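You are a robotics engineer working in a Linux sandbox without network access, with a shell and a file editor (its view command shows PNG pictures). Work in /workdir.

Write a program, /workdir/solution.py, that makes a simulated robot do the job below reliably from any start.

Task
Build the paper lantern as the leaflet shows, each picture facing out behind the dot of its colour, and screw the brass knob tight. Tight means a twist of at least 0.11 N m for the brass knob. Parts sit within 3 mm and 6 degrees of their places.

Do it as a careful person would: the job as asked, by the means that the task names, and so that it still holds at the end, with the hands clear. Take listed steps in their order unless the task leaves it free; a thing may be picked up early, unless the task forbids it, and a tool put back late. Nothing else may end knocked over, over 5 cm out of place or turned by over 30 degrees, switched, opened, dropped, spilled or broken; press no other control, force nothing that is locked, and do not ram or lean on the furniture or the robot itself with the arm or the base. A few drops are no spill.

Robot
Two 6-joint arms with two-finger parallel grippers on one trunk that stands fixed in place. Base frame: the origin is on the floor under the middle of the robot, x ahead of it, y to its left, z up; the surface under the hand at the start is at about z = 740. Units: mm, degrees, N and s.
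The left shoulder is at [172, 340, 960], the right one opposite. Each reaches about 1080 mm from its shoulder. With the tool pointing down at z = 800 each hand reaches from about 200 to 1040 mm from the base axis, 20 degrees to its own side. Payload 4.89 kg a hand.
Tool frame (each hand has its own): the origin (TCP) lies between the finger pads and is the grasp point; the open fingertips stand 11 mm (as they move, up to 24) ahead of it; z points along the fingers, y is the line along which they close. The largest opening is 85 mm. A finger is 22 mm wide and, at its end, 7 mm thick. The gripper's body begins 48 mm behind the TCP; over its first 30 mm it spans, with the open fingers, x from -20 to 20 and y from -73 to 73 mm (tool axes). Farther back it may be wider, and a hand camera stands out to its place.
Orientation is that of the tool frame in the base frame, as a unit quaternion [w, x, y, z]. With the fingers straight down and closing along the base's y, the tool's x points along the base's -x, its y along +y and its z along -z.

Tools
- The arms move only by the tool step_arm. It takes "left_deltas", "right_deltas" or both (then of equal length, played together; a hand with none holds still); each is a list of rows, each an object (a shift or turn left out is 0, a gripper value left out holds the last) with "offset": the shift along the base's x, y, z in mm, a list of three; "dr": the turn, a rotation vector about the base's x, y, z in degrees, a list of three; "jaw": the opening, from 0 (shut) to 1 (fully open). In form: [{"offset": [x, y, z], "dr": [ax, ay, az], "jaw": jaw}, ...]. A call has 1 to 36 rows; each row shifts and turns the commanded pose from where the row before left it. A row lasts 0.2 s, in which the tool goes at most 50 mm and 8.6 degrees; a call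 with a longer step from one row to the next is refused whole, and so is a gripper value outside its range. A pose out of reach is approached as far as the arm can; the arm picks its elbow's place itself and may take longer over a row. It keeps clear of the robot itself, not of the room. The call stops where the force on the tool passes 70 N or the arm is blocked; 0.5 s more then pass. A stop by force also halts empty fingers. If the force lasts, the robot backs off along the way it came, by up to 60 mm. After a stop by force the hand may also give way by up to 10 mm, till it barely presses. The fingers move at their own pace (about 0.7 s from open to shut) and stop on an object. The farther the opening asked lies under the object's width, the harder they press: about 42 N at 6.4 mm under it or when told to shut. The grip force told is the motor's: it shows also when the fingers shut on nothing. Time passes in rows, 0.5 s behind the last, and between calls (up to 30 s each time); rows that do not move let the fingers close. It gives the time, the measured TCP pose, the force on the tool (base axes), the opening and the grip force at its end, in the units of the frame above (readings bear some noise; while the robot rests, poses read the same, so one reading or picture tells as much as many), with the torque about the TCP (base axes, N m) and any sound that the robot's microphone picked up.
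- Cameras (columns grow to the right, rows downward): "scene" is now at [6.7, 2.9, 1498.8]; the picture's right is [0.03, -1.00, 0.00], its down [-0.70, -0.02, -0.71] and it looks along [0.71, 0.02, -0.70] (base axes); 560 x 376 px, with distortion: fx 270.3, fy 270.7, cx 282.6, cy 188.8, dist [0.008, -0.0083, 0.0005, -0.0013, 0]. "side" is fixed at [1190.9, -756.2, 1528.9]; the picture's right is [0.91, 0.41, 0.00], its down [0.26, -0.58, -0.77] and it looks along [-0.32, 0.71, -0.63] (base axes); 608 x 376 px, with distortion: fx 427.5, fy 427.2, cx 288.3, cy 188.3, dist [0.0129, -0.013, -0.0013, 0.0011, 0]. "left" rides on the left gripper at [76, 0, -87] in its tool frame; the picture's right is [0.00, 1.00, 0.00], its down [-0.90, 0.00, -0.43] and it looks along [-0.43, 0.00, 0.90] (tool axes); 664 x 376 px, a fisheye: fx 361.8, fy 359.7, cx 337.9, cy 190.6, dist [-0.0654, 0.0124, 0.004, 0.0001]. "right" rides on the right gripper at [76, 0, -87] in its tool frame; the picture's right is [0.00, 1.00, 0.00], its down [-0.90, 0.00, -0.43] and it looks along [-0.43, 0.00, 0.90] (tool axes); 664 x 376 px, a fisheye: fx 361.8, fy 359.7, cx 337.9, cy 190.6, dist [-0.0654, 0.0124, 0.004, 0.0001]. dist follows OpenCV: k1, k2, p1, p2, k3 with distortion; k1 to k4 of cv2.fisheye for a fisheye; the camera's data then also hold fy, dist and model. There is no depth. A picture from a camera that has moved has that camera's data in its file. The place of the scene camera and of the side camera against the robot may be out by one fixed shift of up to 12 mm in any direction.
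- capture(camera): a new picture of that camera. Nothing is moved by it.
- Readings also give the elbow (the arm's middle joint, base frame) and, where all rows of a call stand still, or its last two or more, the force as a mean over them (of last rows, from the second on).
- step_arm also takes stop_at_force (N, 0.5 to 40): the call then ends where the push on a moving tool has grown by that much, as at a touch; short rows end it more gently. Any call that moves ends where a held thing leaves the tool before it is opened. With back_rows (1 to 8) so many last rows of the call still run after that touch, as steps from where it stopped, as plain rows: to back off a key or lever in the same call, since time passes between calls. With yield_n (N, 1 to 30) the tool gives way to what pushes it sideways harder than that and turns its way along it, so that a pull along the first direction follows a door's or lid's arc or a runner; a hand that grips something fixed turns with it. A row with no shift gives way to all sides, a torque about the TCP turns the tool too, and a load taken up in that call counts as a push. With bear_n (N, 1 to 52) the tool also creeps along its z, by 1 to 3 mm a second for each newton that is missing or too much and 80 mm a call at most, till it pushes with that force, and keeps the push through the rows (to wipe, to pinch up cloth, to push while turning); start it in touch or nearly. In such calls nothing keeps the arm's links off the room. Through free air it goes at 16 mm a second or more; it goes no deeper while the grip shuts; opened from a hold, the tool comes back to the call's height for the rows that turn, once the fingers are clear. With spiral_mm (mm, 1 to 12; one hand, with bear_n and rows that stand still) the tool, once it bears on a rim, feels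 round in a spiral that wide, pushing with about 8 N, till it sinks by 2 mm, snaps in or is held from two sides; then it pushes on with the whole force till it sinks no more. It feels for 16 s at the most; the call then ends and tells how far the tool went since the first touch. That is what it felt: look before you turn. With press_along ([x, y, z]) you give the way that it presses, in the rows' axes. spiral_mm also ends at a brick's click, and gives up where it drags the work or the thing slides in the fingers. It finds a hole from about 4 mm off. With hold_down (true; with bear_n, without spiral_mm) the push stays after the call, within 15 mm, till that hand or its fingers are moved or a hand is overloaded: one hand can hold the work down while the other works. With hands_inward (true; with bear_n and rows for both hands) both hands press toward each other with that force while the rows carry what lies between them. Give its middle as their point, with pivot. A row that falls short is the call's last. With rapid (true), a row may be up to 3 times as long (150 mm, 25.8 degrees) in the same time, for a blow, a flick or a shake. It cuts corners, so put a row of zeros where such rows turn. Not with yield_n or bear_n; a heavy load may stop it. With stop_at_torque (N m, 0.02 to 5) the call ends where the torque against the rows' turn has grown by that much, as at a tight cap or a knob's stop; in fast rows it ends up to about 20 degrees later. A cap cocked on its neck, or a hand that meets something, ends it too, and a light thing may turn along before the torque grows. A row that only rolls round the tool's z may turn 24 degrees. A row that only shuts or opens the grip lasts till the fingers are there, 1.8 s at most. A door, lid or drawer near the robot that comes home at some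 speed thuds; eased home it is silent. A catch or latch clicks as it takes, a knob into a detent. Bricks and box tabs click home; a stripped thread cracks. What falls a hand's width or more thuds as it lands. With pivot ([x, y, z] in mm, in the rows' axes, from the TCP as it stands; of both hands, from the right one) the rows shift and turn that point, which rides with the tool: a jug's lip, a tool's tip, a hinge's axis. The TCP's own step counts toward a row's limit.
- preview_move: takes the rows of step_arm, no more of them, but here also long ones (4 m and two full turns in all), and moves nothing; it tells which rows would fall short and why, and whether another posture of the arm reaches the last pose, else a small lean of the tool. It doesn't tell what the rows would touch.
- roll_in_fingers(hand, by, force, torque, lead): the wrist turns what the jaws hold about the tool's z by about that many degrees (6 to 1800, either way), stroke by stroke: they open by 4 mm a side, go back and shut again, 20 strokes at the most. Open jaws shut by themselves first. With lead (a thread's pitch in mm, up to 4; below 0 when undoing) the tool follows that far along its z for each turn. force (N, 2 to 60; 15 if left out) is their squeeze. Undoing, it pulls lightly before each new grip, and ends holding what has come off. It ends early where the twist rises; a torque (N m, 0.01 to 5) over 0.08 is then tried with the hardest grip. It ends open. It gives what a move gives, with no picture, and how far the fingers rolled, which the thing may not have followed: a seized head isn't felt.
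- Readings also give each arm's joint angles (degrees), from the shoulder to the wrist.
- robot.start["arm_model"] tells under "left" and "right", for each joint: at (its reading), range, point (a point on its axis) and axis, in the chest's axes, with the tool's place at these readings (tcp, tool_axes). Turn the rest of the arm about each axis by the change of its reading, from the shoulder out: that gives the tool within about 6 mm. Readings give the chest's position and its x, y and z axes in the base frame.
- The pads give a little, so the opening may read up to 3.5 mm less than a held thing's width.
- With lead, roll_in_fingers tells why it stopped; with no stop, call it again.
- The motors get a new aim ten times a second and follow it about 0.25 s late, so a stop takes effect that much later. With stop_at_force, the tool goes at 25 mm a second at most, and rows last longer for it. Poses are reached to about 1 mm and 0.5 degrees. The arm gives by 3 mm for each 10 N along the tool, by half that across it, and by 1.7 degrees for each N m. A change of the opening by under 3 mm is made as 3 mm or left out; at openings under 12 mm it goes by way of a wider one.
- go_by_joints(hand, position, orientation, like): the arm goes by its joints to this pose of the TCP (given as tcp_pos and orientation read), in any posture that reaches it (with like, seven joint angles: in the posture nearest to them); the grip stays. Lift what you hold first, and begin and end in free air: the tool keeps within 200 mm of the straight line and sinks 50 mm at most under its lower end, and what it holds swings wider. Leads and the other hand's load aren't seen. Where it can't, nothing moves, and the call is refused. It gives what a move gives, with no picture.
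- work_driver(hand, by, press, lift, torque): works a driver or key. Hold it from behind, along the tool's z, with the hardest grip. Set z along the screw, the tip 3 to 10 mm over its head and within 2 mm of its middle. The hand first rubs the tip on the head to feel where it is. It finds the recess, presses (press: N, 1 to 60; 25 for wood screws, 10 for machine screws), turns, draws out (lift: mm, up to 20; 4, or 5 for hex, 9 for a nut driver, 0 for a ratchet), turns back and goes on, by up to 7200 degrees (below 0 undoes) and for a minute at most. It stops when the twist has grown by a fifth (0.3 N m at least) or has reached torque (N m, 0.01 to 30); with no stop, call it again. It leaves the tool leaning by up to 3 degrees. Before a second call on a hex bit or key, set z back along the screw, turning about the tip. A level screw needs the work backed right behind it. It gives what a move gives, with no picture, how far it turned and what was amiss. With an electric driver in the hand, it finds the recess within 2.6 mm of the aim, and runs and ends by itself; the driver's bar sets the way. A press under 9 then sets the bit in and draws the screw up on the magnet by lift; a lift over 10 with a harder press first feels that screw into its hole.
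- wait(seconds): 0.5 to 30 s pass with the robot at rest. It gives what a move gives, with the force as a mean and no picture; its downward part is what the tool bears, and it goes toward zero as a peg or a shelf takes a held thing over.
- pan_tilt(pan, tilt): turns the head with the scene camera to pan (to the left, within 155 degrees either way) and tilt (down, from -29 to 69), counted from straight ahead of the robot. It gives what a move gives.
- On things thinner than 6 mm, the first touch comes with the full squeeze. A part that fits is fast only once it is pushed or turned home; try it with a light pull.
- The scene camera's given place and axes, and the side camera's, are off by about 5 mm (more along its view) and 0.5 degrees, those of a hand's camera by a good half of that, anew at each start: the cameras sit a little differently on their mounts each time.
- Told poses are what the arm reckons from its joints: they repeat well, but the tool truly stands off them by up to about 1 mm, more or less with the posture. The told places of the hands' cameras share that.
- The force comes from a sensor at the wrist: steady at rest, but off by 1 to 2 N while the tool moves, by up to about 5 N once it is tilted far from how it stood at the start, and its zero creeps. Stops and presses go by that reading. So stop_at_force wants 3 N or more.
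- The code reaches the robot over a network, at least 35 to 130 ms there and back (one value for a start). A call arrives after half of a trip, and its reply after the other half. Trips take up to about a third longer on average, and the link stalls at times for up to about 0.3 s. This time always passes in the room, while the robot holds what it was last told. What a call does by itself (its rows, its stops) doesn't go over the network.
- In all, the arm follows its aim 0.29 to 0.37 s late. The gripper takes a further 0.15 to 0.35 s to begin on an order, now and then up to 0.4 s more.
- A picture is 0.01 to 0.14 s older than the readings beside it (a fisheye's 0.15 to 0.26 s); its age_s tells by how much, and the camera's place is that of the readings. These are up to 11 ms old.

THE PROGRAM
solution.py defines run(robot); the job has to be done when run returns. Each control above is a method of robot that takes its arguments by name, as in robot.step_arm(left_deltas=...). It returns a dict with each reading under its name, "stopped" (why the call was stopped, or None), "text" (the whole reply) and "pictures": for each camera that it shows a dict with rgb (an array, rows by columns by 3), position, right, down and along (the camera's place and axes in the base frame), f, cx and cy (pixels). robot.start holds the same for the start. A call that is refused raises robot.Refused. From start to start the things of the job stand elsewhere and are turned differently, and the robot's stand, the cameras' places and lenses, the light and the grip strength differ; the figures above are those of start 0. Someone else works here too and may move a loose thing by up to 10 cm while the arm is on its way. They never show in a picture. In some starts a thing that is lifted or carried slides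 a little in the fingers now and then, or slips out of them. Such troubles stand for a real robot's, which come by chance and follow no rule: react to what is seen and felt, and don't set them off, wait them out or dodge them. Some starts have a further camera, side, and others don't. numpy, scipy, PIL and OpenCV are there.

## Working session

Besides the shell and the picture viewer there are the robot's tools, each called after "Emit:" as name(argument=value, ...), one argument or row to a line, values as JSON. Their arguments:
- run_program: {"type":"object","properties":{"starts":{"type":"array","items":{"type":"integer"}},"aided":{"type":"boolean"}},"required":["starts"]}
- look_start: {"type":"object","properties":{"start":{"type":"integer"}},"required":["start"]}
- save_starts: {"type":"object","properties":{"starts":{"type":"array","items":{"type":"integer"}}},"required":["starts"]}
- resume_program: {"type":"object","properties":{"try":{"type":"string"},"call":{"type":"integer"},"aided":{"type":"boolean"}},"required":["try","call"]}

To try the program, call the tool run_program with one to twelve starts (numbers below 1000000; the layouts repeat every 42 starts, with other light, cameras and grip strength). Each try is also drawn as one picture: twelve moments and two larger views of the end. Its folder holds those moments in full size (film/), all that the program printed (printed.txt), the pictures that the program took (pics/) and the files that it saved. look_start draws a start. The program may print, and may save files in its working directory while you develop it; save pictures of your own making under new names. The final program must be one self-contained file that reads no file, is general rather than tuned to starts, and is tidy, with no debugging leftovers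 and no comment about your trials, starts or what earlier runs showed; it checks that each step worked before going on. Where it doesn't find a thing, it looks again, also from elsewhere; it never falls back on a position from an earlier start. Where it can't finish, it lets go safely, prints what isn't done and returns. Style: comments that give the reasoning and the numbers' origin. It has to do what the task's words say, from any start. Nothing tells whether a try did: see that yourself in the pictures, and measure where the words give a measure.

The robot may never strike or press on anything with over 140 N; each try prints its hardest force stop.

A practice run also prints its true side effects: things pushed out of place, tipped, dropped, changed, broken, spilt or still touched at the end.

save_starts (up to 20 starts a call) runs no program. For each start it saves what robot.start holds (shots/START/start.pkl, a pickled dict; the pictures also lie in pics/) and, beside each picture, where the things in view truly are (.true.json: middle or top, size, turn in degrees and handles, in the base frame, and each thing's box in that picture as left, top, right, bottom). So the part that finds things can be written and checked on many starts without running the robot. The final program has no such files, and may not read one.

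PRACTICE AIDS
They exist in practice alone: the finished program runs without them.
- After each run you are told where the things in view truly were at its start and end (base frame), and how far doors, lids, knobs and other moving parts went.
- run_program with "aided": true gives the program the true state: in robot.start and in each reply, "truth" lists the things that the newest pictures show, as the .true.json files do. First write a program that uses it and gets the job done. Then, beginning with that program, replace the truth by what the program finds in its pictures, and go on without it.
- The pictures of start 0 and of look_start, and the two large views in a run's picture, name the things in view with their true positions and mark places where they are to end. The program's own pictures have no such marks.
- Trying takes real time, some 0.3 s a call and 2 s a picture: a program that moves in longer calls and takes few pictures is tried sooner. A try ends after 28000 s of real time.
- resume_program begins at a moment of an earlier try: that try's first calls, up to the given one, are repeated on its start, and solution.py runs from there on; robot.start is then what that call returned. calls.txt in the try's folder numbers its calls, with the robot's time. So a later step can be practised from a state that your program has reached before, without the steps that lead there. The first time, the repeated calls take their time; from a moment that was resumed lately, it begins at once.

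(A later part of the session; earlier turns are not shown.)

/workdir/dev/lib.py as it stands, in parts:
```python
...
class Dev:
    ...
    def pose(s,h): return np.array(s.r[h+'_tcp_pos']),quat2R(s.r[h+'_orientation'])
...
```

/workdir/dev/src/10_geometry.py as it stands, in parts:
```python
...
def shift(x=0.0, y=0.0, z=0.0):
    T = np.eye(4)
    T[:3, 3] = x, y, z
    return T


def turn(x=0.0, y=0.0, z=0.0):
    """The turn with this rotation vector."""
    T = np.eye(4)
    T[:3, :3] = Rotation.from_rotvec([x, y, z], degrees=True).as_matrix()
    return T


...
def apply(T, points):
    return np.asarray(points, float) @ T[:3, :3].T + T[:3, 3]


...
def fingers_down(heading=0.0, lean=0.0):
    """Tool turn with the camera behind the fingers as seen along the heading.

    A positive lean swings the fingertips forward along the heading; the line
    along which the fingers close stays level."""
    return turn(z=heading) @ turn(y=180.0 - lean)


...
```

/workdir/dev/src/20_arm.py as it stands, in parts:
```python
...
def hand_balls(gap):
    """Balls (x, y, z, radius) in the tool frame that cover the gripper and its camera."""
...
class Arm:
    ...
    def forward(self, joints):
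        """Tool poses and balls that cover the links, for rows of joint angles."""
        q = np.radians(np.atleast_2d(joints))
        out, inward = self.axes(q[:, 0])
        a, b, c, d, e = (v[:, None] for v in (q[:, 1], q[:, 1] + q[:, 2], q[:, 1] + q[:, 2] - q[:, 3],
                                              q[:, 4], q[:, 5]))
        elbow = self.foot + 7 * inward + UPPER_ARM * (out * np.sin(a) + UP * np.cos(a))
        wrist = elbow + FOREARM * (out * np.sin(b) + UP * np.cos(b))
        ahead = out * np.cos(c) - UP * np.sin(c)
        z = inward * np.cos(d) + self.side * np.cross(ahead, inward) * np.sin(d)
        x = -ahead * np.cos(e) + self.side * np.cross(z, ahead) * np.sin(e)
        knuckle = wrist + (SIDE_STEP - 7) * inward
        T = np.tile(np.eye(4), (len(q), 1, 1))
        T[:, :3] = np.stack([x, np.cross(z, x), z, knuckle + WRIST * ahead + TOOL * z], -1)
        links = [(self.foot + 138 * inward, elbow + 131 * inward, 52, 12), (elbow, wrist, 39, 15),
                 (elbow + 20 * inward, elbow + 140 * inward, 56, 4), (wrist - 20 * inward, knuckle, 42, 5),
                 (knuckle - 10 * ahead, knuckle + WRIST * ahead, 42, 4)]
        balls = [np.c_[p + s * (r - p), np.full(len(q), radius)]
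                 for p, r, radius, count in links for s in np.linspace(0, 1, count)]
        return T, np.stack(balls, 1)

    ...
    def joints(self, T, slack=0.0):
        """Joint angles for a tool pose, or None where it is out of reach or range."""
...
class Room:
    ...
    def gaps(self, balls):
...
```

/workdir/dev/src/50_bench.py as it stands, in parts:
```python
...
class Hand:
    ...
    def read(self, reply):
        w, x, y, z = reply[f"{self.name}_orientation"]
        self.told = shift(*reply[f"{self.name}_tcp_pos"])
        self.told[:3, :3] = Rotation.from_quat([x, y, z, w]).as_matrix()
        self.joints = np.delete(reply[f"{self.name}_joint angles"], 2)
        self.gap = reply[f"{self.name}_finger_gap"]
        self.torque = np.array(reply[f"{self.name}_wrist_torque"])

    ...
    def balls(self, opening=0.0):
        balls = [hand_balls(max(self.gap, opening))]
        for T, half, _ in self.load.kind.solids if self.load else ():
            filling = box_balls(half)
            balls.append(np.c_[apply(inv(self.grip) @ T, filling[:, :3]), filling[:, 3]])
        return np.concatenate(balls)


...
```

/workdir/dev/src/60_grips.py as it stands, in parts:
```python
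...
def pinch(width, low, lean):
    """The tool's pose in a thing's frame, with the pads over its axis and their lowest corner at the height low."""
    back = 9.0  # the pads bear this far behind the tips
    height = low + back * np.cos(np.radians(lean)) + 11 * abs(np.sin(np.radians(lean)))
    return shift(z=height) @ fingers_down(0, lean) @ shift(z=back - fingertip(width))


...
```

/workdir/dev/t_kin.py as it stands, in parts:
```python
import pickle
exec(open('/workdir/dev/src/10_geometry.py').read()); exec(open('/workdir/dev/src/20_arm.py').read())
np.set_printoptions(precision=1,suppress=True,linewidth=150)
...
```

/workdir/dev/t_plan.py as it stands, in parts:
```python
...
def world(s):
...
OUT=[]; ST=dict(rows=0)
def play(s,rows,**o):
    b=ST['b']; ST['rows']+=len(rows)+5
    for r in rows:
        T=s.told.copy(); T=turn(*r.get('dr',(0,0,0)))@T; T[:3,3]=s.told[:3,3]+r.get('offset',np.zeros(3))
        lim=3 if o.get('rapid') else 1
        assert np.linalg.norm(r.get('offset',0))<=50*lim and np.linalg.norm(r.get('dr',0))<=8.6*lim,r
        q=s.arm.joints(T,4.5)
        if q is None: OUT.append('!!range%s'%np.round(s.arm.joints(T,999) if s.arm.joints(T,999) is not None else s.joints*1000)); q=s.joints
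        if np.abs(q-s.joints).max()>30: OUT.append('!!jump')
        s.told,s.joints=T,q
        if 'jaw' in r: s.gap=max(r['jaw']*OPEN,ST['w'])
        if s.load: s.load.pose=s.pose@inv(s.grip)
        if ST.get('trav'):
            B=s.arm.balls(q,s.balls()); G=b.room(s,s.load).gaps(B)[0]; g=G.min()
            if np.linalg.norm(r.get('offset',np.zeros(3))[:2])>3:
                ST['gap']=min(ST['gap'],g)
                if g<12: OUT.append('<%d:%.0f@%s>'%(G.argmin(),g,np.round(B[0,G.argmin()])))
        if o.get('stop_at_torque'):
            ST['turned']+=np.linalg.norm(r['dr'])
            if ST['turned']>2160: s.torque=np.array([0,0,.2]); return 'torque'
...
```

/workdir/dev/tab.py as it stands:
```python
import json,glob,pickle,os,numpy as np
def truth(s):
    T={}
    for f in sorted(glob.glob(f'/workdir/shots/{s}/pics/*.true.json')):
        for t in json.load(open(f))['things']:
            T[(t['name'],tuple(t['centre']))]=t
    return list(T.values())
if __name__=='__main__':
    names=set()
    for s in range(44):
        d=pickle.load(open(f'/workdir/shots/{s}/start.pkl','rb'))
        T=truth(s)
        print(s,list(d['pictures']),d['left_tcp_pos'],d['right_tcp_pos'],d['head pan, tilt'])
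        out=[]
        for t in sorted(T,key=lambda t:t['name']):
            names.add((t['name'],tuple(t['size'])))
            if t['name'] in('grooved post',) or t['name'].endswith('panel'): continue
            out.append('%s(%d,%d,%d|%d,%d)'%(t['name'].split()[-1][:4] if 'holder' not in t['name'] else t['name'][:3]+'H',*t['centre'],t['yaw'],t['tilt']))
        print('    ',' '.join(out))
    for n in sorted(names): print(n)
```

View /workdir/runs/023_start54/film.png

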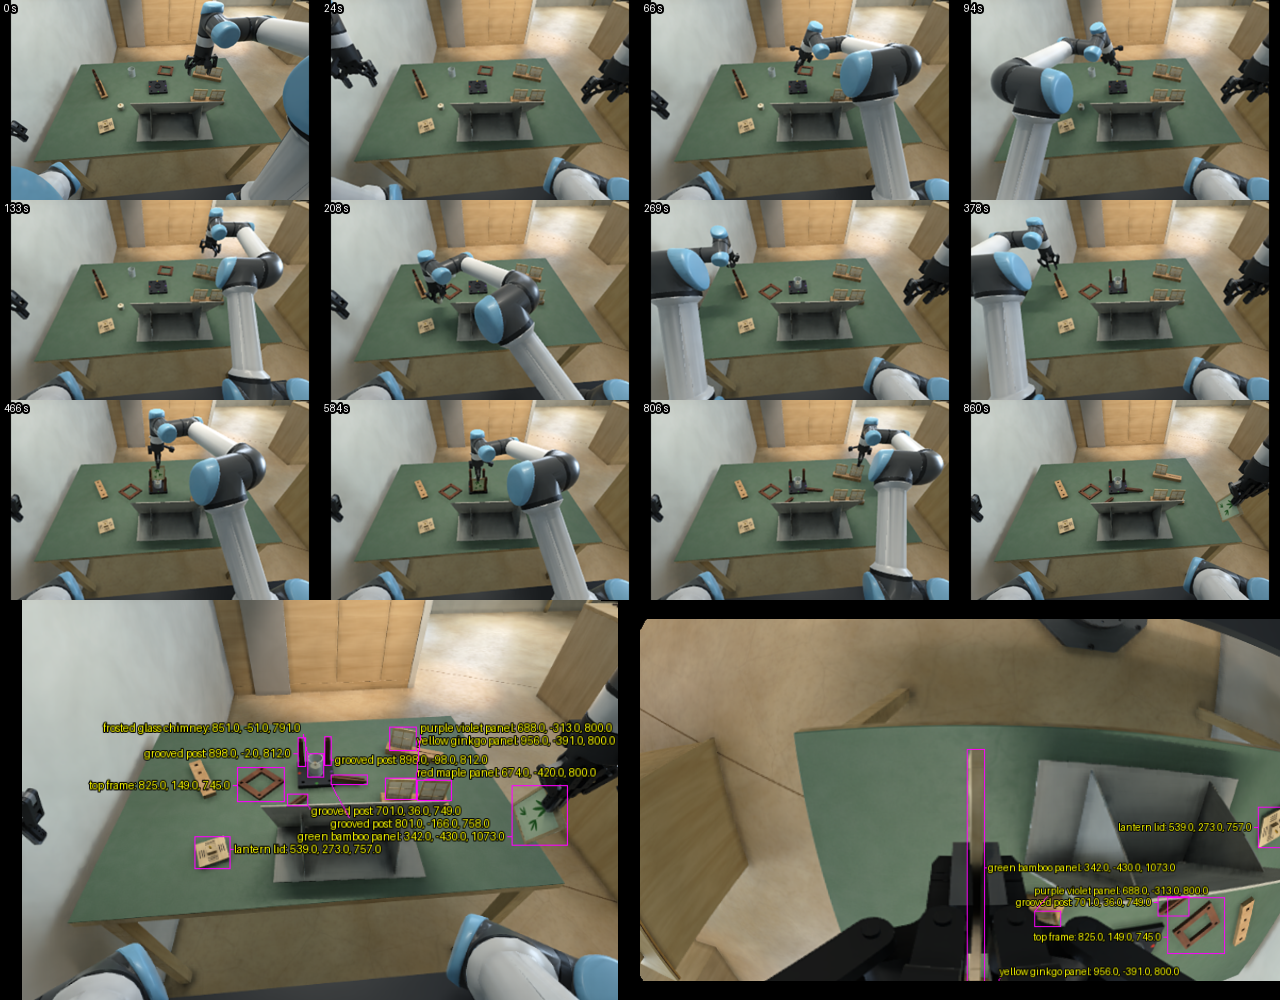

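```bash
cd /workdir && python3 - <<'E'
def sub(f,a,b):
    s=open(f).read(); assert s.count(a)==1,(f,a,s.count(a)); open(f,'w').write(s.replace(a,b))
f='dev/src/20_arm.py'
sub(f,'''        links = [(self.foot + 138 * inward, elbow + 131 * inward, 52, 12), (elbow, wrist, 39, 15),
                 (elbow + 20 * inward, elbow + 140 * inward, 56, 4), (wrist - 20 * inward, knuckle, 42, 5),''','''        links = [(self.foot + 138 * inward, elbow + 131 * inward, 80, 12), (elbow, wrist, 45, 15),
                 (elbow + 20 * inward, elbow + 140 * inward, 62, 4), (wrist - 20 * inward, knuckle, 45, 5),''')
s=open('dev/t_plan.py').read()
s=s.replace("if g<12: OUT","if g<5: OUT")
open('dev/t_plan.py','w').write(s)
E
export OMP_NUM_THREADS=1 OPENBLAS_NUM_THREADS=1; (python3 dev/t_plan.py $(seq 0 20) > /tmp/p1.txt 2>&1 &) ; python3 dev/t_plan.py $(seq 21 41) > /tmp/p2.txt 2>&1; sleep 10; cat /tmp/p1.txt /tmp/p2.txt | grep -E '!!|[lr][2-6][05]' | cut -c1-220
```

```text
0 850,0 ca:l0 ch:l5 po:l20 po:l10 po:l0 po:l0 gr:r0 pu:r5 re:r15 ye:r35 fr:r30 li:l5 kn:l-68 screw:l10/120 gap 23 rows 3484 11s
5 800,50 ca:r0 ch:l0 po:l5 po:l0 po:l0 po:l0 gr:r5 pu:r0 re:r15 ye:r25 fr:r10 li:l0 kn:r-78 screw:l0/270 gap 21 rows 3220 12s
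8 800,-100 ca:l10 ch:r0 po:l25 po:l10 po:l0 po:l5 gr:r0 pu:r0 re:r0 ye:r0 fr:r5 li:l10 kn:l-68 screw:r0/270 gap 14 rows 3253 14s
9 800,-100 ca:l15 ch:l5 po:l25 po:l15 po:l5 po:l5 gr:r0 pu:r0 re:r0 ye:r0 fr:r5 li:r0 kn:l-73 screw:r0/270 gap 23 rows 3139 12s
11 850,0 kn:l-77* ca:l5 ch:l5 po:l20 po:l10 po:l0 po:l0 gr:r0 pu:r5 re:r15 ye:r35 fr:r5 li:l5 kn:l-68 screw:l10/120 gap 22 rows 3637 13s
12 850,-50 !!no hand can bring the frame to its place gap 99 rows 0 5s
13 850,0 kn:l-57* ca:r5 ch:l5 po:l20 po:l20 po:l0 po:l0 gr:r5 pu:r5 re:r15 ye:r35 fr:r10 li:l5 kn:r-68 screw:l10/120 gap 20 rows 3821 14s
18 850,0 kn:l-77* ca:l5 ch:l5 po:l20 po:l10 po:l0 po:l0 gr:r0 pu:r5 re:r15 ye:r35 fr:r20 li:l5 kn:l-68 screw:l10/120 gap 21 rows 3614 12s
19 800,-50 ca:l45 ch:l0 po:r5 po:l10 po:l0 po:l0 gr:r0 pu:r0 re:r0 ye:r10 fr:r5 li:l15 kn:r-68 screw:r0/270 gap 21 rows 3226 14s
21 800,-100 ca:l5 ch:r0 po:r25 po:l15 po:l0 po:l5 gr:r0 pu:r0 re:r0 ye:r0 fr:r5 li:r10 kn:l-78 screw:r0/270 gap 23 rows 3200 13s
23 800,50 ca:l5 ch:l0 po:l5 po:l0 po:l5 po:l0 gr:r5 pu:r0 re:l15 ye:r25 fr:r5 li:l0 kn:l-68 screw:l0/270 gap 23 rows 3183 12s
26 850,50 ca:l0 ch:l30 po:l15 po:l10 po:l0 po:l0 gr:r10 pu:r10 re:r20 ye:r40 fr:r5 li:l0 kn:l-68 screw:l0/270 gap 7 rows 3093 11s
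27 850,50 kn:r-77* ca:l5 ch:l15 po:l15 po:l10 po:l5 po:l0 gr:r10 pu:r10 re:l10 ye:l40 fr:r5 li:l5 kn:r-68 screw:l0/270 gap 24 rows 3419 14s
28 800,0 ca:l0 ch:r0 po:l10 po:l0 po:l0 po:l0 gr:r0 pu:r0 re:r5 ye:r15 fr:r5 li:l20 kn:l-68 screw:l0/270 gap 24 rows 3134 11s
29 850,-50 ca:l10 ch:l40 po:l25 po:l15 po:l0 po:l10 gr:r0 pu:r0 re:r10 ye:r30 fr:r5 li:l15 kn:l-83 screw:r0/270 gap 19 rows 3129 14s
30 800,0 kn:l-77* ca:r0 ch:l0 po:l10 po:l0 po:l0 po:l0 gr:r0 pu:r0 re:r5 ye:r15 fr:r15 li:l20 kn:l-68 screw:l0/270 gap 23 rows 3311 14s
31 850,0 kn:l-77* ca:r5 ch:l5 po:l20 po:l20 po:l0 po:l5 gr:r5 pu:r5 re:l5 ye:r30 fr:l5 li:l5 kn:l-68 screw:l10/120 gap 7 rows 3803 15s
32 850,0 ca:l5 ch:l5 po:l20 po:l20 po:l0 po:l0 gr:r5 pu:r5 re:l15 ye:r30 fr:r5 li:r5 kn:l-68 screw:l10/120 gap 7 rows 3533 11s
35 900,-50 !!no hand can bring the candle to its place gap 99 rows 0 6s
37 800,50 li:r40* ca:l0 ch:l15 po:l5 po:l0 po:l0 po:l0 gr:r5 pu:r0 re:l0 ye:l20 fr:r5 li:l0 kn:l-68 screw:l0/270 gap 19 rows 3390 13s
39 800,-100 ca:r5 ch:l20 po:r20 po:l15 po:l0 po:l5 gr:r0 pu:r0 re:r0 ye:r0 fr:r25 li:l15 kn:l-68 screw:r0/270 gap 20 rows 3295 14s
40 900,-100 !!no hand can bring the frame to its place gap 99 rows 0 6s
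```

```bash
cd /workdir; cat > /tmp/t3.py <<'E'
exec(open('/workdir/dev/t_plan.py').read().split("if __name__")[0])
def best(b,t,grips,op,label):
    res=[]
    for h in b.hands:
        room=b.room(h,t)
        for tag,g in grips:
            q=h.arm.joints(t.pose@g)
            if q is None: continue
            B=h.arm.balls([q],hand_balls(op)); G=room.gaps(B)[0]; link=B[0,:,3]>20
            if G[~link].min()>0.9: res.append((G[link].min(),h.name,tag,np.flatnonzero(link)[G[link].argmin()],q[2]))
    res.sort(key=lambda r:-r[0]); print(label,[(round(r[0],1),*r[1:4],round(r[4])) for r in res[:3]])
for s in (12,40):
    b,_=world(s); t=b.all(FRAME)[0]
    for off,low in ((22,1.5),(26,3.5)):
        best(b,t,[((k,hd,lean),T@shift(0,49)@turn(z=hd)@shift(-off)@pinch(22,low,lean)) for k,T in enumerate(QUARTERS) for hd in (0,180) for lean in range(0,70,5)],42,'%d pinch off %d'%(s,off))
    best(b,t,[((k,hd,lean),T@shift(0,49)@turn(z=hd)@shift(-26)@turn(z=e)@pinch(22,3.5,lean)) for k,T in enumerate(QUARTERS) for hd in (0,180) for e in (-8,8) for lean in range(0,70,5)],42,'%d pinch skew'%s)
    def tipat(x,y,z,hd,lean): return shift(x,y,z)@fingers_down(hd,lean)@shift(11*np.sign(lean)*(1 if apply(fingers_down(hd,lean),(1,0,0))[2]>0 else -1),0,-24)
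    best(b,t,[((k,y,hd,lean),T@tipat(-32,y,4,hd,lean)) for k,T in enumerate(QUARTERS) for y in (-25,0,25) for hd in range(-60,61,15) for lean in range(5,70,5)],0,'%d hook'%s)
    best(b,t,[((k,y,hd,lean),T@tipat(-52,y,10.5,hd,lean)) for k,T in enumerate(QUARTERS) for y in (-35,0,35) for hd in range(-60,61,15) for lean in range(5,70,5)],0,'%d press'%s)
b,_=world(35); t=b.all(CANDLE)[0]
for off,low,fw in ((6,14,0),(6,20,0),(9,20,0),(9,20,4)):
    best(b,t,[((hd,lean),turn(z=hd)@shift(-off)@pinch(38,low,lean)@shift(z=-fw)) for hd in range(0,360,10) for lean in range(0,75,5)],62,'35 candle %d %d %d'%(off,low,fw))
E
python3 /tmp/t3.py | sed 's/np.float64//g; s/np.int64//g'
```

```text
12 pinch off 22 [((-13.4), 'right', (0, 180, 40), (11), 42), ((-14.7), 'right', (0, 180, 35), (11), 38), ((-17.1), 'right', (0, 180, 45), (11), 44)]
12 pinch off 26 [((-7.6), 'right', (0, 180, 40), (11), 43), ((-8.5), 'right', (0, 180, 35), (11), 40), ((-11.5), 'right', (0, 180, 45), (11), 46)]
12 pinch skew [((1.8), 'right', (0, 180, 40), (11), 47), ((1.0), 'right', (0, 180, 35), (11), 43), ((-2.1), 'right', (0, 180, 45), (11), 49)]
12 hook [((3.6), 'right', (2, -25, 30, 40), (10), 48), ((2.0), 'right', (2, -25, 30, 45), (10), 51), ((0.5), 'right', (2, -25, 30, 35), (11), 44)]
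12 press [((29.1), 'right', (2, -35, 30, 40), (10), 55), ((28.2), 'right', (2, -35, 30, 35), (10), 52), ((25.9), 'right', (2, -35, 15, 40), (45), 53)]
40 pinch off 22 [((1.6), 'right', (2, 180, 35), (11), 44), ((-2.6), 'right', (2, 180, 40), (26), 48), ((-6.1), 'right', (2, 180, 30), (11), 39)]
40 pinch off 26 [((7.9), 'right', (2, 180, 35), (11), 46), ((1.5), 'right', (2, 180, 40), (26), 49), ((0.9), 'right', (2, 180, 30), (11), 40)]
40 pinch skew [((8.8), 'right', (2, 180, 35), (11), 46), ((4.5), 'right', (2, 180, 35), (11), 44), ((2.6), 'right', (2, 180, 40), (32), 50)]
40 hook [((9.5), 'right', (0, -25, 15, 35), (11), 46), ((9.1), 'right', (0, -25, 0, 35), (11), 46), ((7.6), 'right', (0, 0, 0, 40), (31), 49)]
40 press [((31.4), 'right', (0, -35, 0, 30), (11), 48), ((31.3), 'right', (0, 0, 0, 35), (31), 52), ((30.9), 'right', (0, -35, 15, 30), (10), 48)]
35 candle 6 14 0 [((-7.3), 'right', (40, 45), (11), 38), ((-8.1), 'right', (40, 40), (11), 34), ((-11.0), 'right', (40, 50), (11), 41)]
35 candle 6 20 0 [((-3.9), 'right', (40, 45), (11), 38), ((-4.9), 'right', (40, 40), (11), 34), ((-7.5), 'right', (40, 50), (11), 41)]
35 candle 9 20 0 [((-0.4), 'right', (40, 45), (11), 40), ((-1.1), 'right', (40, 40), (11), 36), ((-4.4), 'right', (40, 50), (11), 42)]
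35 candle 9 20 4 [((4.2), 'right', (40, 45), (15), 41), ((3.9), 'right', (40, 40), (11), 37), ((-0.3), 'right', (40, 50), (31), 43)]
```

```bash
cd /workdir; for r in 77 54 82 37; do ls -l --time-style=full-iso runs/023_start$r/state_* | awk '{print $7}' | cut -c1-8 | sed -n '1p;$p' | tr '\n' ' '; ls -l --time-style=full-iso runs/023_start$r/log.txt | awk '{print $7}'; done; for r in 82 37; do grep -v '^#' runs/023_start$r/log.txt | grep -E 'choose|grip|!!' | sed 's/ sup / /' | cut -c1-135; done | grep -v later
```

```text
07:24:19 07:24:24 07:24:43.202684472
07:24:24 07:32:53 07:56:08.807981519
07:24:34 07:45:12 08:04:35.201301402
07:24:22 07:42:11 07:54:53.025399147
   grip knob (0.2 0.7 0.5|-0.2 0.3 -0.1) 0.82 0.84 T[brass d[-0.1  1.3  0.8] yaw 142.0/-180 tilt 103/102.8]
== choose candle [740.4 109.  740. ]  right lean 5 cost 0.8 SEAT 0.8s
   grip candle (-0.4 -0.5 0.2|-0.3 0.3 -0.0) 0.87 0.88 T[battery d[1.3 0.4 0.5] yaw -44.0/-0 tilt 0/0.4]
== choose chimney [840.7 123.1 740. ]  right lean 15 cost 1.4 SEAT 0.8s
   grip chimney (-0.4 -0.4 -0.0|-0.2 -0.2 -0.0) 0.92 0.91 T[frosted d[-0.5  0.1  0.6] yaw 35.0/-20 tilt 0/0.5]
== choose post [886.7 330.4 747. ]  left lean 35 cost 5.0 SEAT 0.2s
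   grip post (-0.4 -0.8 -0.1|0.0 0.1 -0.3) 0.89 0.83 T[grooved d[ 0.1  0.  -0.1] yaw 180.0/180 tilt 1/0.6]
== choose post [984.4 319.8 747. ]  left lean 15 cost 1.3 [852.3 -52.3 747. ] 0.6s
   grip post (0.7 0.4 -0.1|0.2 0.0 -0.3) 0.80 0.80 T[grooved d[-0.2 -0.2 -0.9] yaw 90.0/90 tilt 1/0.7]
== choose post [852.3 -52.3 747. ]  right lean 10 cost 1.1 SEAT 0.1s
   grip post (-0.2 0.3 -0.3|0.1 0.1 0.0) 0.87 0.87 T[grooved d[ 0.4 -0.3 -1. ] yaw 90.0/90 tilt 0/0.2]
== choose post [835.7 336.4 747. ]  left lean 10 cost 1.2 SEAT 0.1s
   grip post (-0.5 -0.2 0.0|-0.2 -0.4 -0.3) 0.88 0.88 T[grooved d[ 0.3 -0.2 -0.6] yaw -90.0/-90 tilt 0/0.3]
== choose post [936.2 325.8 747. ]  left lean 25 cost 2.6 SEAT 0.1s
   grip post (-0.4 -0.2 -0.4|-0.7 0.2 -0.2) 0.85 0.86 T[grooved d[-0.4  0.  -0.6] yaw -1.0/-1 tilt 1/0.8]
== choose green panel [ 880.  -570.6  746. ]  right lean 5 cost 1.2 SEAT 0.1s
   grip green panel (-0.9 0.2 0.0|0.1 0.5 0.1) 0.94 0.94 T[green d[ 0.5  0.3 -0.4] yaw -90.0/-90 tilt 1/0.7]
== choose purple panel [ 732.  -331.4  746. ]  right lean 5 cost 1.2 SEAT 0.1s
   grip purple panel (1.2 -0.3 0.2|-0.1 -0.7 -0.0) 0.90 0.88 T[purple d[ 0.8  0.1 -0.5] yaw 0.0/0 tilt 1/0.8]
== choose red panel [ 711.3 -436.4  746. ]  right lean 15 cost 1.5 SEAT 0.1s
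   grip red panel (0.2 0.2 -0.1|0.0 -0.0 0.2) 0.92 0.93 T[red d[ 1.  -0.1  0.3] yaw 180.0/-180 tilt 0/0.2]
== choose yellow panel [ 844.  -467.1  746. ]  right lean 5 cost 1.1 [ 879.1 -569.2  746. ] 1.6s
   grip yellow panel (-0.0 0.3 0.3|0.2 -0.0 0.1) 0.84 0.84 T[yellow d[ 0.9 -0.1 -0.8] yaw -71.0/-71 tilt 0/0.2]
== choose yellow panel [ 879.1 -569.2  746. ]  right lean 50 cost 9.4 SEAT 1.2s
   grip yellow panel (-0.7 -0.1 0.2|0.0 0.3 0.3) 0.94 0.93 T[yellow d[0.4 1.8 0.2] yaw 90.0/90 tilt 0/0.3]
== choose frame [1065.7 -238.8  740. ]  right lean 30 cost 5.1 SEAT 0.1s
   grip frame (0.9 0.1 1.3|0.4 -0.4 -0.2) 0.91 0.90 T[top d[-1.  -0.2  0.4] yaw -1.0/-0 tilt 1/0.7]
== choose lid [649.2 219.7 740. ]  right lean 5 cost 1.5 SEAT 0.2s
   grip lid (0.2 -0.2 -0.2|0.2 0.0 -0.0) 0.93 0.93 T[lantern d[-0.4  0.2  0.2] yaw -180.0/-90 tilt 0/0.2]
== choose knob [666.1 400.  754.9]  left lean -68 cost 4.1 SEAT 0.1s
   grip knob (0.4 0.7 0.1|-0.0 0.1 -0.0) 0.82 0.83 T[brass d[-1.8 -0.5 -0.6] yaw 126.0/120 tilt 1/0.5]
   grip lid (0.6 0.2 -1.3|0.1 -0.2 -0.1) 0.87 0.91 T[lantern d[ 0.1 -0.1 -0.2] yaw 90.0/-90 tilt 0/0.3]
== choose candle [711.  310.2 740. ]  left lean 0 cost 0.7 SEAT 0.6s
   grip candle (-0.1 0.4 -0.2|0.0 -0.1 0.0) 0.94 0.94 T[battery d[ 1.3 -1.  -0.6] yaw 11.0/-20 tilt 0/0.4]
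== choose chimney [955.8 239.3 740. ]  left lean 10 cost 1.0 SEAT 0.5s
   grip chimney (-0.2 0.3 0.0|0.2 -0.2 -0.0) 0.95 0.95 T[frosted d[ 0.2 -0.2  0.6] yaw 5.0/-20 tilt 0/0.5]
== choose post [810.3 497.5 747. ]  left lean 0 cost 0.8 SEAT 0.1s
   grip post (1.1 -0.8 -0.3|-0.4 -0.6 -0.1) 0.85 0.84 T[grooved d[ 0.4  0.6 -0.6] yaw -180.0/180 tilt 1/0.8]
   grip post (-0.4 0.4 0.1|-0.0 0.1 -0.1) 0.85 0.85 T[grooved d[ 0.5  0.3 -0.3] yaw -180.0/180 tilt 0/0.2]
== choose post [902.6 535.2 747. ]  left lean 5 cost 0.9 SEAT 0.1s
   grip post (1.0 -0.2 -0.0|-0.0 -0.5 -0.0) 0.81 0.79 T[grooved d[ 0.1 -0.2 -0.3] yaw 90.0/90 tilt 1/0.6]
== choose post [763.3 479.3 747. ]  left lean 0 cost 0.8 SEAT 0.1s
   grip post (-0.3 0.3 -0.3|0.1 0.1 -0.0) 0.83 0.84 T[grooved d[ 0.7 -0.2 -0.9] yaw -90.0/-90 tilt 0/0.4]
== choose post [856.3 516.3 747. ]  left lean 0 cost 0.8 SEAT 0.1s
   grip post (-0.1 0.2 -0.2|0.0 -0.0 -0.1) 0.87 0.87 T[grooved d[ 0.2 -0.5 -0.5] yaw 0.0/-0 tilt 0/0.3]
== choose green panel [ 689.  -410.1  746. ]  right lean 5 cost 1.2 SEAT 0.1s
   grip green panel (0.0 0.0 -0.1|0.1 -0.1 -0.2) 0.94 0.95 T[green d[ 0.   0.4 -0. ] yaw -90.0/-90 tilt 0/0.3]
== choose purple panel [ 529.6 -149.9  746. ]  right lean 0 cost 1.0 SEAT 0.2s
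   grip purple panel (0.4 -0.2 0.3|-0.1 -0.1 -0.0) 0.95 0.95 T[purple d[ 0.7  0.2 -0.8] yaw 0.0/-0 tilt 0/0.6]
== choose red panel [ 567.9 -251.1  746. ]  left lean 0 cost 0.7 SEAT 0.1s
   grip red panel (-0.3 0.1 0.1|0.1 0.1 -0.1) 0.96 0.96 T[red d[ 0.5 -0.7 -0.3] yaw -180.0/-180 tilt 0/0.4]
== choose yellow panel [ 678.8 -301.9  746. ]  left lean 20 cost 2.1 SEAT 0.2s
   grip yellow panel (0.2 -0.3 -0.3|-0.0 0.1 -0.1) 0.95 0.95 T[yellow d[ 0.  -1.1 -0.2] yaw 91.0/90 tilt 0/0.3]
== choose frame [ 703.  -118.4  740. ]  right lean 5 cost 1.7 SEAT 0.9s
   grip frame (-0.2 0.2 -0.1|0.0 -0.2 0.1) 0.95 0.95 T[top d[-0.5 -0.2 -0. ] yaw -180.0/0 tilt 0/0.4]
== choose lid [650. 175. 740.]  left lean 0 cost 0.9 SEAT 0.2s
   grip lid (-0.1 0.2 -0.6|0.1 -0.0 0.3) 0.93 0.95 T[lantern d[0.1 0.1 0.4] yaw 90.0/-90 tilt 0/0.1]
== choose knob [810.7 149.3 754.9]  left lean -68 cost 4.1 SEAT 0.1s
   grip knob (0.1 0.1 0.1|0.0 0.3 -0.0) 0.87 0.84 T[brass d[-0.5 -0.2  1.1] yaw -151.0/-160 tilt 1/0.4]
```

```bash
cd /workdir; awk '/CHECKPOINT/{n++} n>=17' runs/023_start37/log.txt | grep -v 'tip err' | sed 's/hardest press.*//; s/_deltas//' | cut -c1-150 | tail -52
```

```text
#324 t=734  left=3 rows -> [800.1, 48.1, 923.7] F[-0.3, 0.3, -0.1] T[-0.05, -0.05, 0.06] gap 42.8/0.0  
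#325 t=737  left=1 rows -> [800.3, 48.2, 923.7] F[-0.1, 0.6, 0.0] T[-0.06, -0.07, 0.04] gap 24.3/22.2  
#326 t=745  left=36 rows stop_at_torque=0.08 -> [801.0, 49.2, 924.1] F[0.3, 0.7, -1.0] T[-0.09, 0.02, 0.04] gap 24.3/22.8  
#327 t=747  left=1 rows -> [801.0, 49.2, 924.1] F[0.1, 1.0, -0.9] T[-0.14, 0.01, 0.02] gap 42.8/0.0  
#328 t=750  left=14 rows rapid=True -> [800.5, 48.4, 924.2] F[0.4, 0.8, 0.4] T[-0.1, 0.04, 0.02] gap 42.8/0.0  
#329 t=752  left=3 rows -> [800.5, 48.4, 924.3] F[0.6, 0.9, 0.2] T[-0.12, 0.06, 0.02] gap 42.8/0.1  
#330 t=754  left=1 rows -> [800.7, 48.3, 924.7] F[0.7, 0.8, 0.8] T[-0.11, 0.13, 0.02] gap 24.3/22.0  
#331 t=763  left=36 rows stop_at_torque=0.08 -> [801.0, 49.3, 923.8] F[0.1, 0.6, -0.5] T[-0.07, -0.02, 0.07] gap 24.3/22.5  
#332 t=764  left=1 rows -> [801.3, 49.3, 923.9] F[0.0, 0.3, -0.4] T[-0.04, -0.02, 0.05] gap 42.8/0.2  
#333 t=768  left=14 rows rapid=True -> [800.3, 48.4, 924.6] F[0.0, 1.1, -0.6] T[-0.17, -0.02, 0.03] gap 42.8/0.2  
#334 t=769  left=3 rows -> [801.0, 48.5, 923.3] F[0.2, 1.0, -0.5] T[-0.16, -0.01, 0.03] gap 42.8/0.1  
#335 t=771  left=1 rows -> [800.8, 48.4, 923.3] F[-0.2, 0.9, -0.3] T[-0.16, -0.02, 0.02] gap 24.3/22.2  
#336 t=781  left=36 rows stop_at_torque=0.08 -> [801.3, 48.7, 924.6] F[-0.5, 0.0, 0.0] T[0.0, -0.1, 0.04] gap 24.3/22.5  
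#337 t=782  left=1 rows -> [801.2, 48.7, 924.6] F[-0.2, 0.1, -0.3] T[-0.02, -0.06, 0.02] gap 42.8/0.1  
#338 t=786  left=14 rows rapid=True -> [800.3, 48.6, 924.3] F[0.5, 0.6, 0.2] T[-0.1, 0.04, 0.03] gap 42.8/0.1  
#339 t=787  left=3 rows -> [801.0, 48.8, 923.9] F[0.3, 0.0, 0.2] T[0.0, 0.02, 0.03] gap 42.8/0.0  
#340 t=790  left=1 rows -> [800.8, 48.7, 924.0] F[-0.5, 0.3, -0.1] T[-0.06, -0.06, 0.03] gap 24.9/22.5  
#341 t=798  left=36 rows stop_at_torque=0.08 -> [801.2, 48.4, 924.0] F[-0.3, 1.0, 0.4] T[-0.1, -0.06, 0.06] gap 24.9/22.4  
#342 t=799  left=1 rows -> [801.2, 48.4, 924.0] F[-0.1, 1.1, 0.3] T[-0.17, -0.02, 0.03] gap 42.8/0.0  
#343 t=803  left=14 rows rapid=True -> [801.0, 48.6, 924.7] F[0.3, 0.8, -1.2] T[-0.1, 0.04, 0.02] gap 42.8/0.1  
#344 t=804  left=3 rows -> [801.0, 48.5, 924.8] F[0.3, 1.0, -0.9] T[-0.14, 0.04, 0.01] gap 42.8/0.0  
#345 t=806  left=1 rows -> [800.6, 48.1, 923.7] F[0.0, 0.5, -0.4] T[-0.06, 0.01, 0.03] gap 24.9/22.8  
#346 t=821  left=36 rows stop_at_torque=0.08 -> [800.8, 49.4, 924.4] F[0.3, 1.1, 0.2] T[-0.18, 0.03, 0.06] gap 24.9/22.2  
#347 t=822  left=1 rows -> [800.8, 49.4, 924.4] F[0.3, 0.9, 0.2] T[-0.14, 0.03, 0.04] gap 42.8/0.0  
#348 t=826  left=14 rows rapid=True -> [800.8, 48.3, 924.6] F[0.8, 1.8, -0.5] T[-0.27, 0.08, 0.04] gap 42.8/0.0  
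#349 t=827  left=3 rows -> [800.9, 48.5, 923.9] F[0.1, 1.1, -0.5] T[-0.17, 0.0, 0.03] gap 42.8/0.2  
#350 t=830  left=1 rows -> [800.8, 48.4, 923.9] F[-0.4, 0.8, -0.7] T[-0.13, -0.03, 0.03] gap 24.9/22.5  
#351 t=841  left=36 rows stop_at_torque=0.08 -> [801.0, 49.1, 923.7] F[0.3, 0.1, -0.7] T[-0.02, 0.02, 0.07] gap 24.9/22.7  
#352 t=843  left=1 rows -> [800.9, 49.3, 924.6] F[0.3, 0.9, -0.1] T[-0.15, 0.01, 0.03] gap 42.8/0.1  
#353 t=846  left=14 rows rapid=True -> [800.6, 48.3, 923.7] F[0.2, 0.2, 0.4] T[-0.04, 0.01, 0.03] gap 42.8/0.1  
#354 t=848  left=3 rows -> [800.6, 48.3, 923.7] F[0.3, 0.0, 0.5] T[-0.02, 0.02, 0.03] gap 42.8/0.0  
#355 t=850  left=1 rows -> [800.7, 48.3, 925.0] F[0.2, 0.3, 0.1] T[-0.05, 0.03, 0.04] gap 24.9/22.3  
#356 t=858  left=36 rows stop_at_torque=0.08 -> [800.8, 49.0, 924.4] F[0.5, 0.6, 0.4] T[-0.09, 0.05, -0.02] gap 24.9/22.2 stopped in row 36 (left hand
#357 t=860  left=2 rows -> [800.8, 49.1, 924.4] F[0.8, 1.0, 2.0] T[-0.15, 0.09, -0.02] gap 24.9/22.9  
#358 t=861  left=2 rows -> [801.0, 48.5, 924.1] F[0.6, 1.2, 1.7] T[-0.17, 0.07, 0.07] gap 24.9/22.0  
#359 t=862  left=2 rows -> [801.0, 48.5, 924.1] F[0.5, 0.0, 4.4] T[-0.01, 0.07, 0.15] gap 24.9/22.2  
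#360 t=863  left=2 rows -> [801.0, 48.6, 924.1] F[0.2, 1.4, 4.2] T[-0.2, 0.03, 0.17] gap 24.9/22.7  
#361 t=865  left=1 rows -> [800.9, 48.7, 924.1] F[0.1, 1.4, -0.5] T[-0.21, -0.02, 0.04] gap 43.1/0.1  
#362 t=868  left=14 rows rapid=True -> [800.6, 48.7, 922.3] F[0.0, 1.1, -0.5] T[-0.16, -0.05, 0.03] gap 43.1/0.2  
#363 t=870  left=3 rows -> [800.7, 48.4, 924.1] F[-0.4, 0.6, -0.2] T[-0.11, -0.09, 0.03] gap 43.1/0.1  
#364 t=872  left=1 rows -> [800.5, 48.3, 924.1] F[-0.5, 0.9, -0.7] T[-0.16, -0.06, 0.03] gap 24.9/22.5  
#365 t=873  left=36 rows stop_at_torque=0.08 -> [800.7, 48.4, 924.2] F[0.5, 0.6, 0.3] T[-0.11, 0.06, -0.01] gap 24.9/22.6 stopped in row 3 (left hand)
#366 t=874  left=2 rows -> [800.7, 48.4, 924.3] F[0.4, 1.0, -0.1] T[-0.16, 0.07, -0.03] gap 24.9/22.0  
#367 t=875  left=2 rows -> [800.6, 48.5, 924.0] F[0.4, 1.4, 1.6] T[-0.13, 0.09, 0.06] gap 24.9/21.7  
#368 t=877  left=2 rows -> [800.7, 48.5, 924.3] F[-0.1, 0.9, 2.5] T[-0.15, -0.03, 0.12] gap 24.9/22.3  
#369 t=878  left=2 rows -> [800.8, 49.5, 924.2] F[0.1, 0.3, 3.6] T[-0.05, 0.05, 0.16] gap 24.9/22.6  
#370 t=879  left=2 rows -> [801.0, 48.2, 924.4] F[-0.8, 0.8, 4.6] T[-0.11, -0.09, 0.24] gap 24.9/21.7  
#371 t=880  left=2 rows -> [801.0, 48.2, 924.4] F[-0.3, 1.2, 6.6] T[-0.18, 0.03, 0.22] gap 24.9/22.0  
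#372 t=881  left=2 rows -> [801.0, 48.9, 924.2] F[-0.2, 0.1, 8.0] T[-0.05, 0.01, 0.22] gap 24.9/22.7  
#373 t=883  left=1 rows -> [800.7, 49.0, 924.2] F[-0.2, 0.1, -0.7] T[-0.01, -0.07, 0.03] gap 43.1/0.0  
#374 t=886  left=8 rows -> [800.8, 49.2, 980.8] F[0.4, 0.6, -0.4] T[-0.1, 0.05, 0.01] gap 43.1/0.0  
#375 t=891  left=23 rows -> [330.6, 428.4, 1130.2] F[0.7, 1.6, -0.8] T[-0.23, 0.09, 0.05] gap 43.1/0.1  
```

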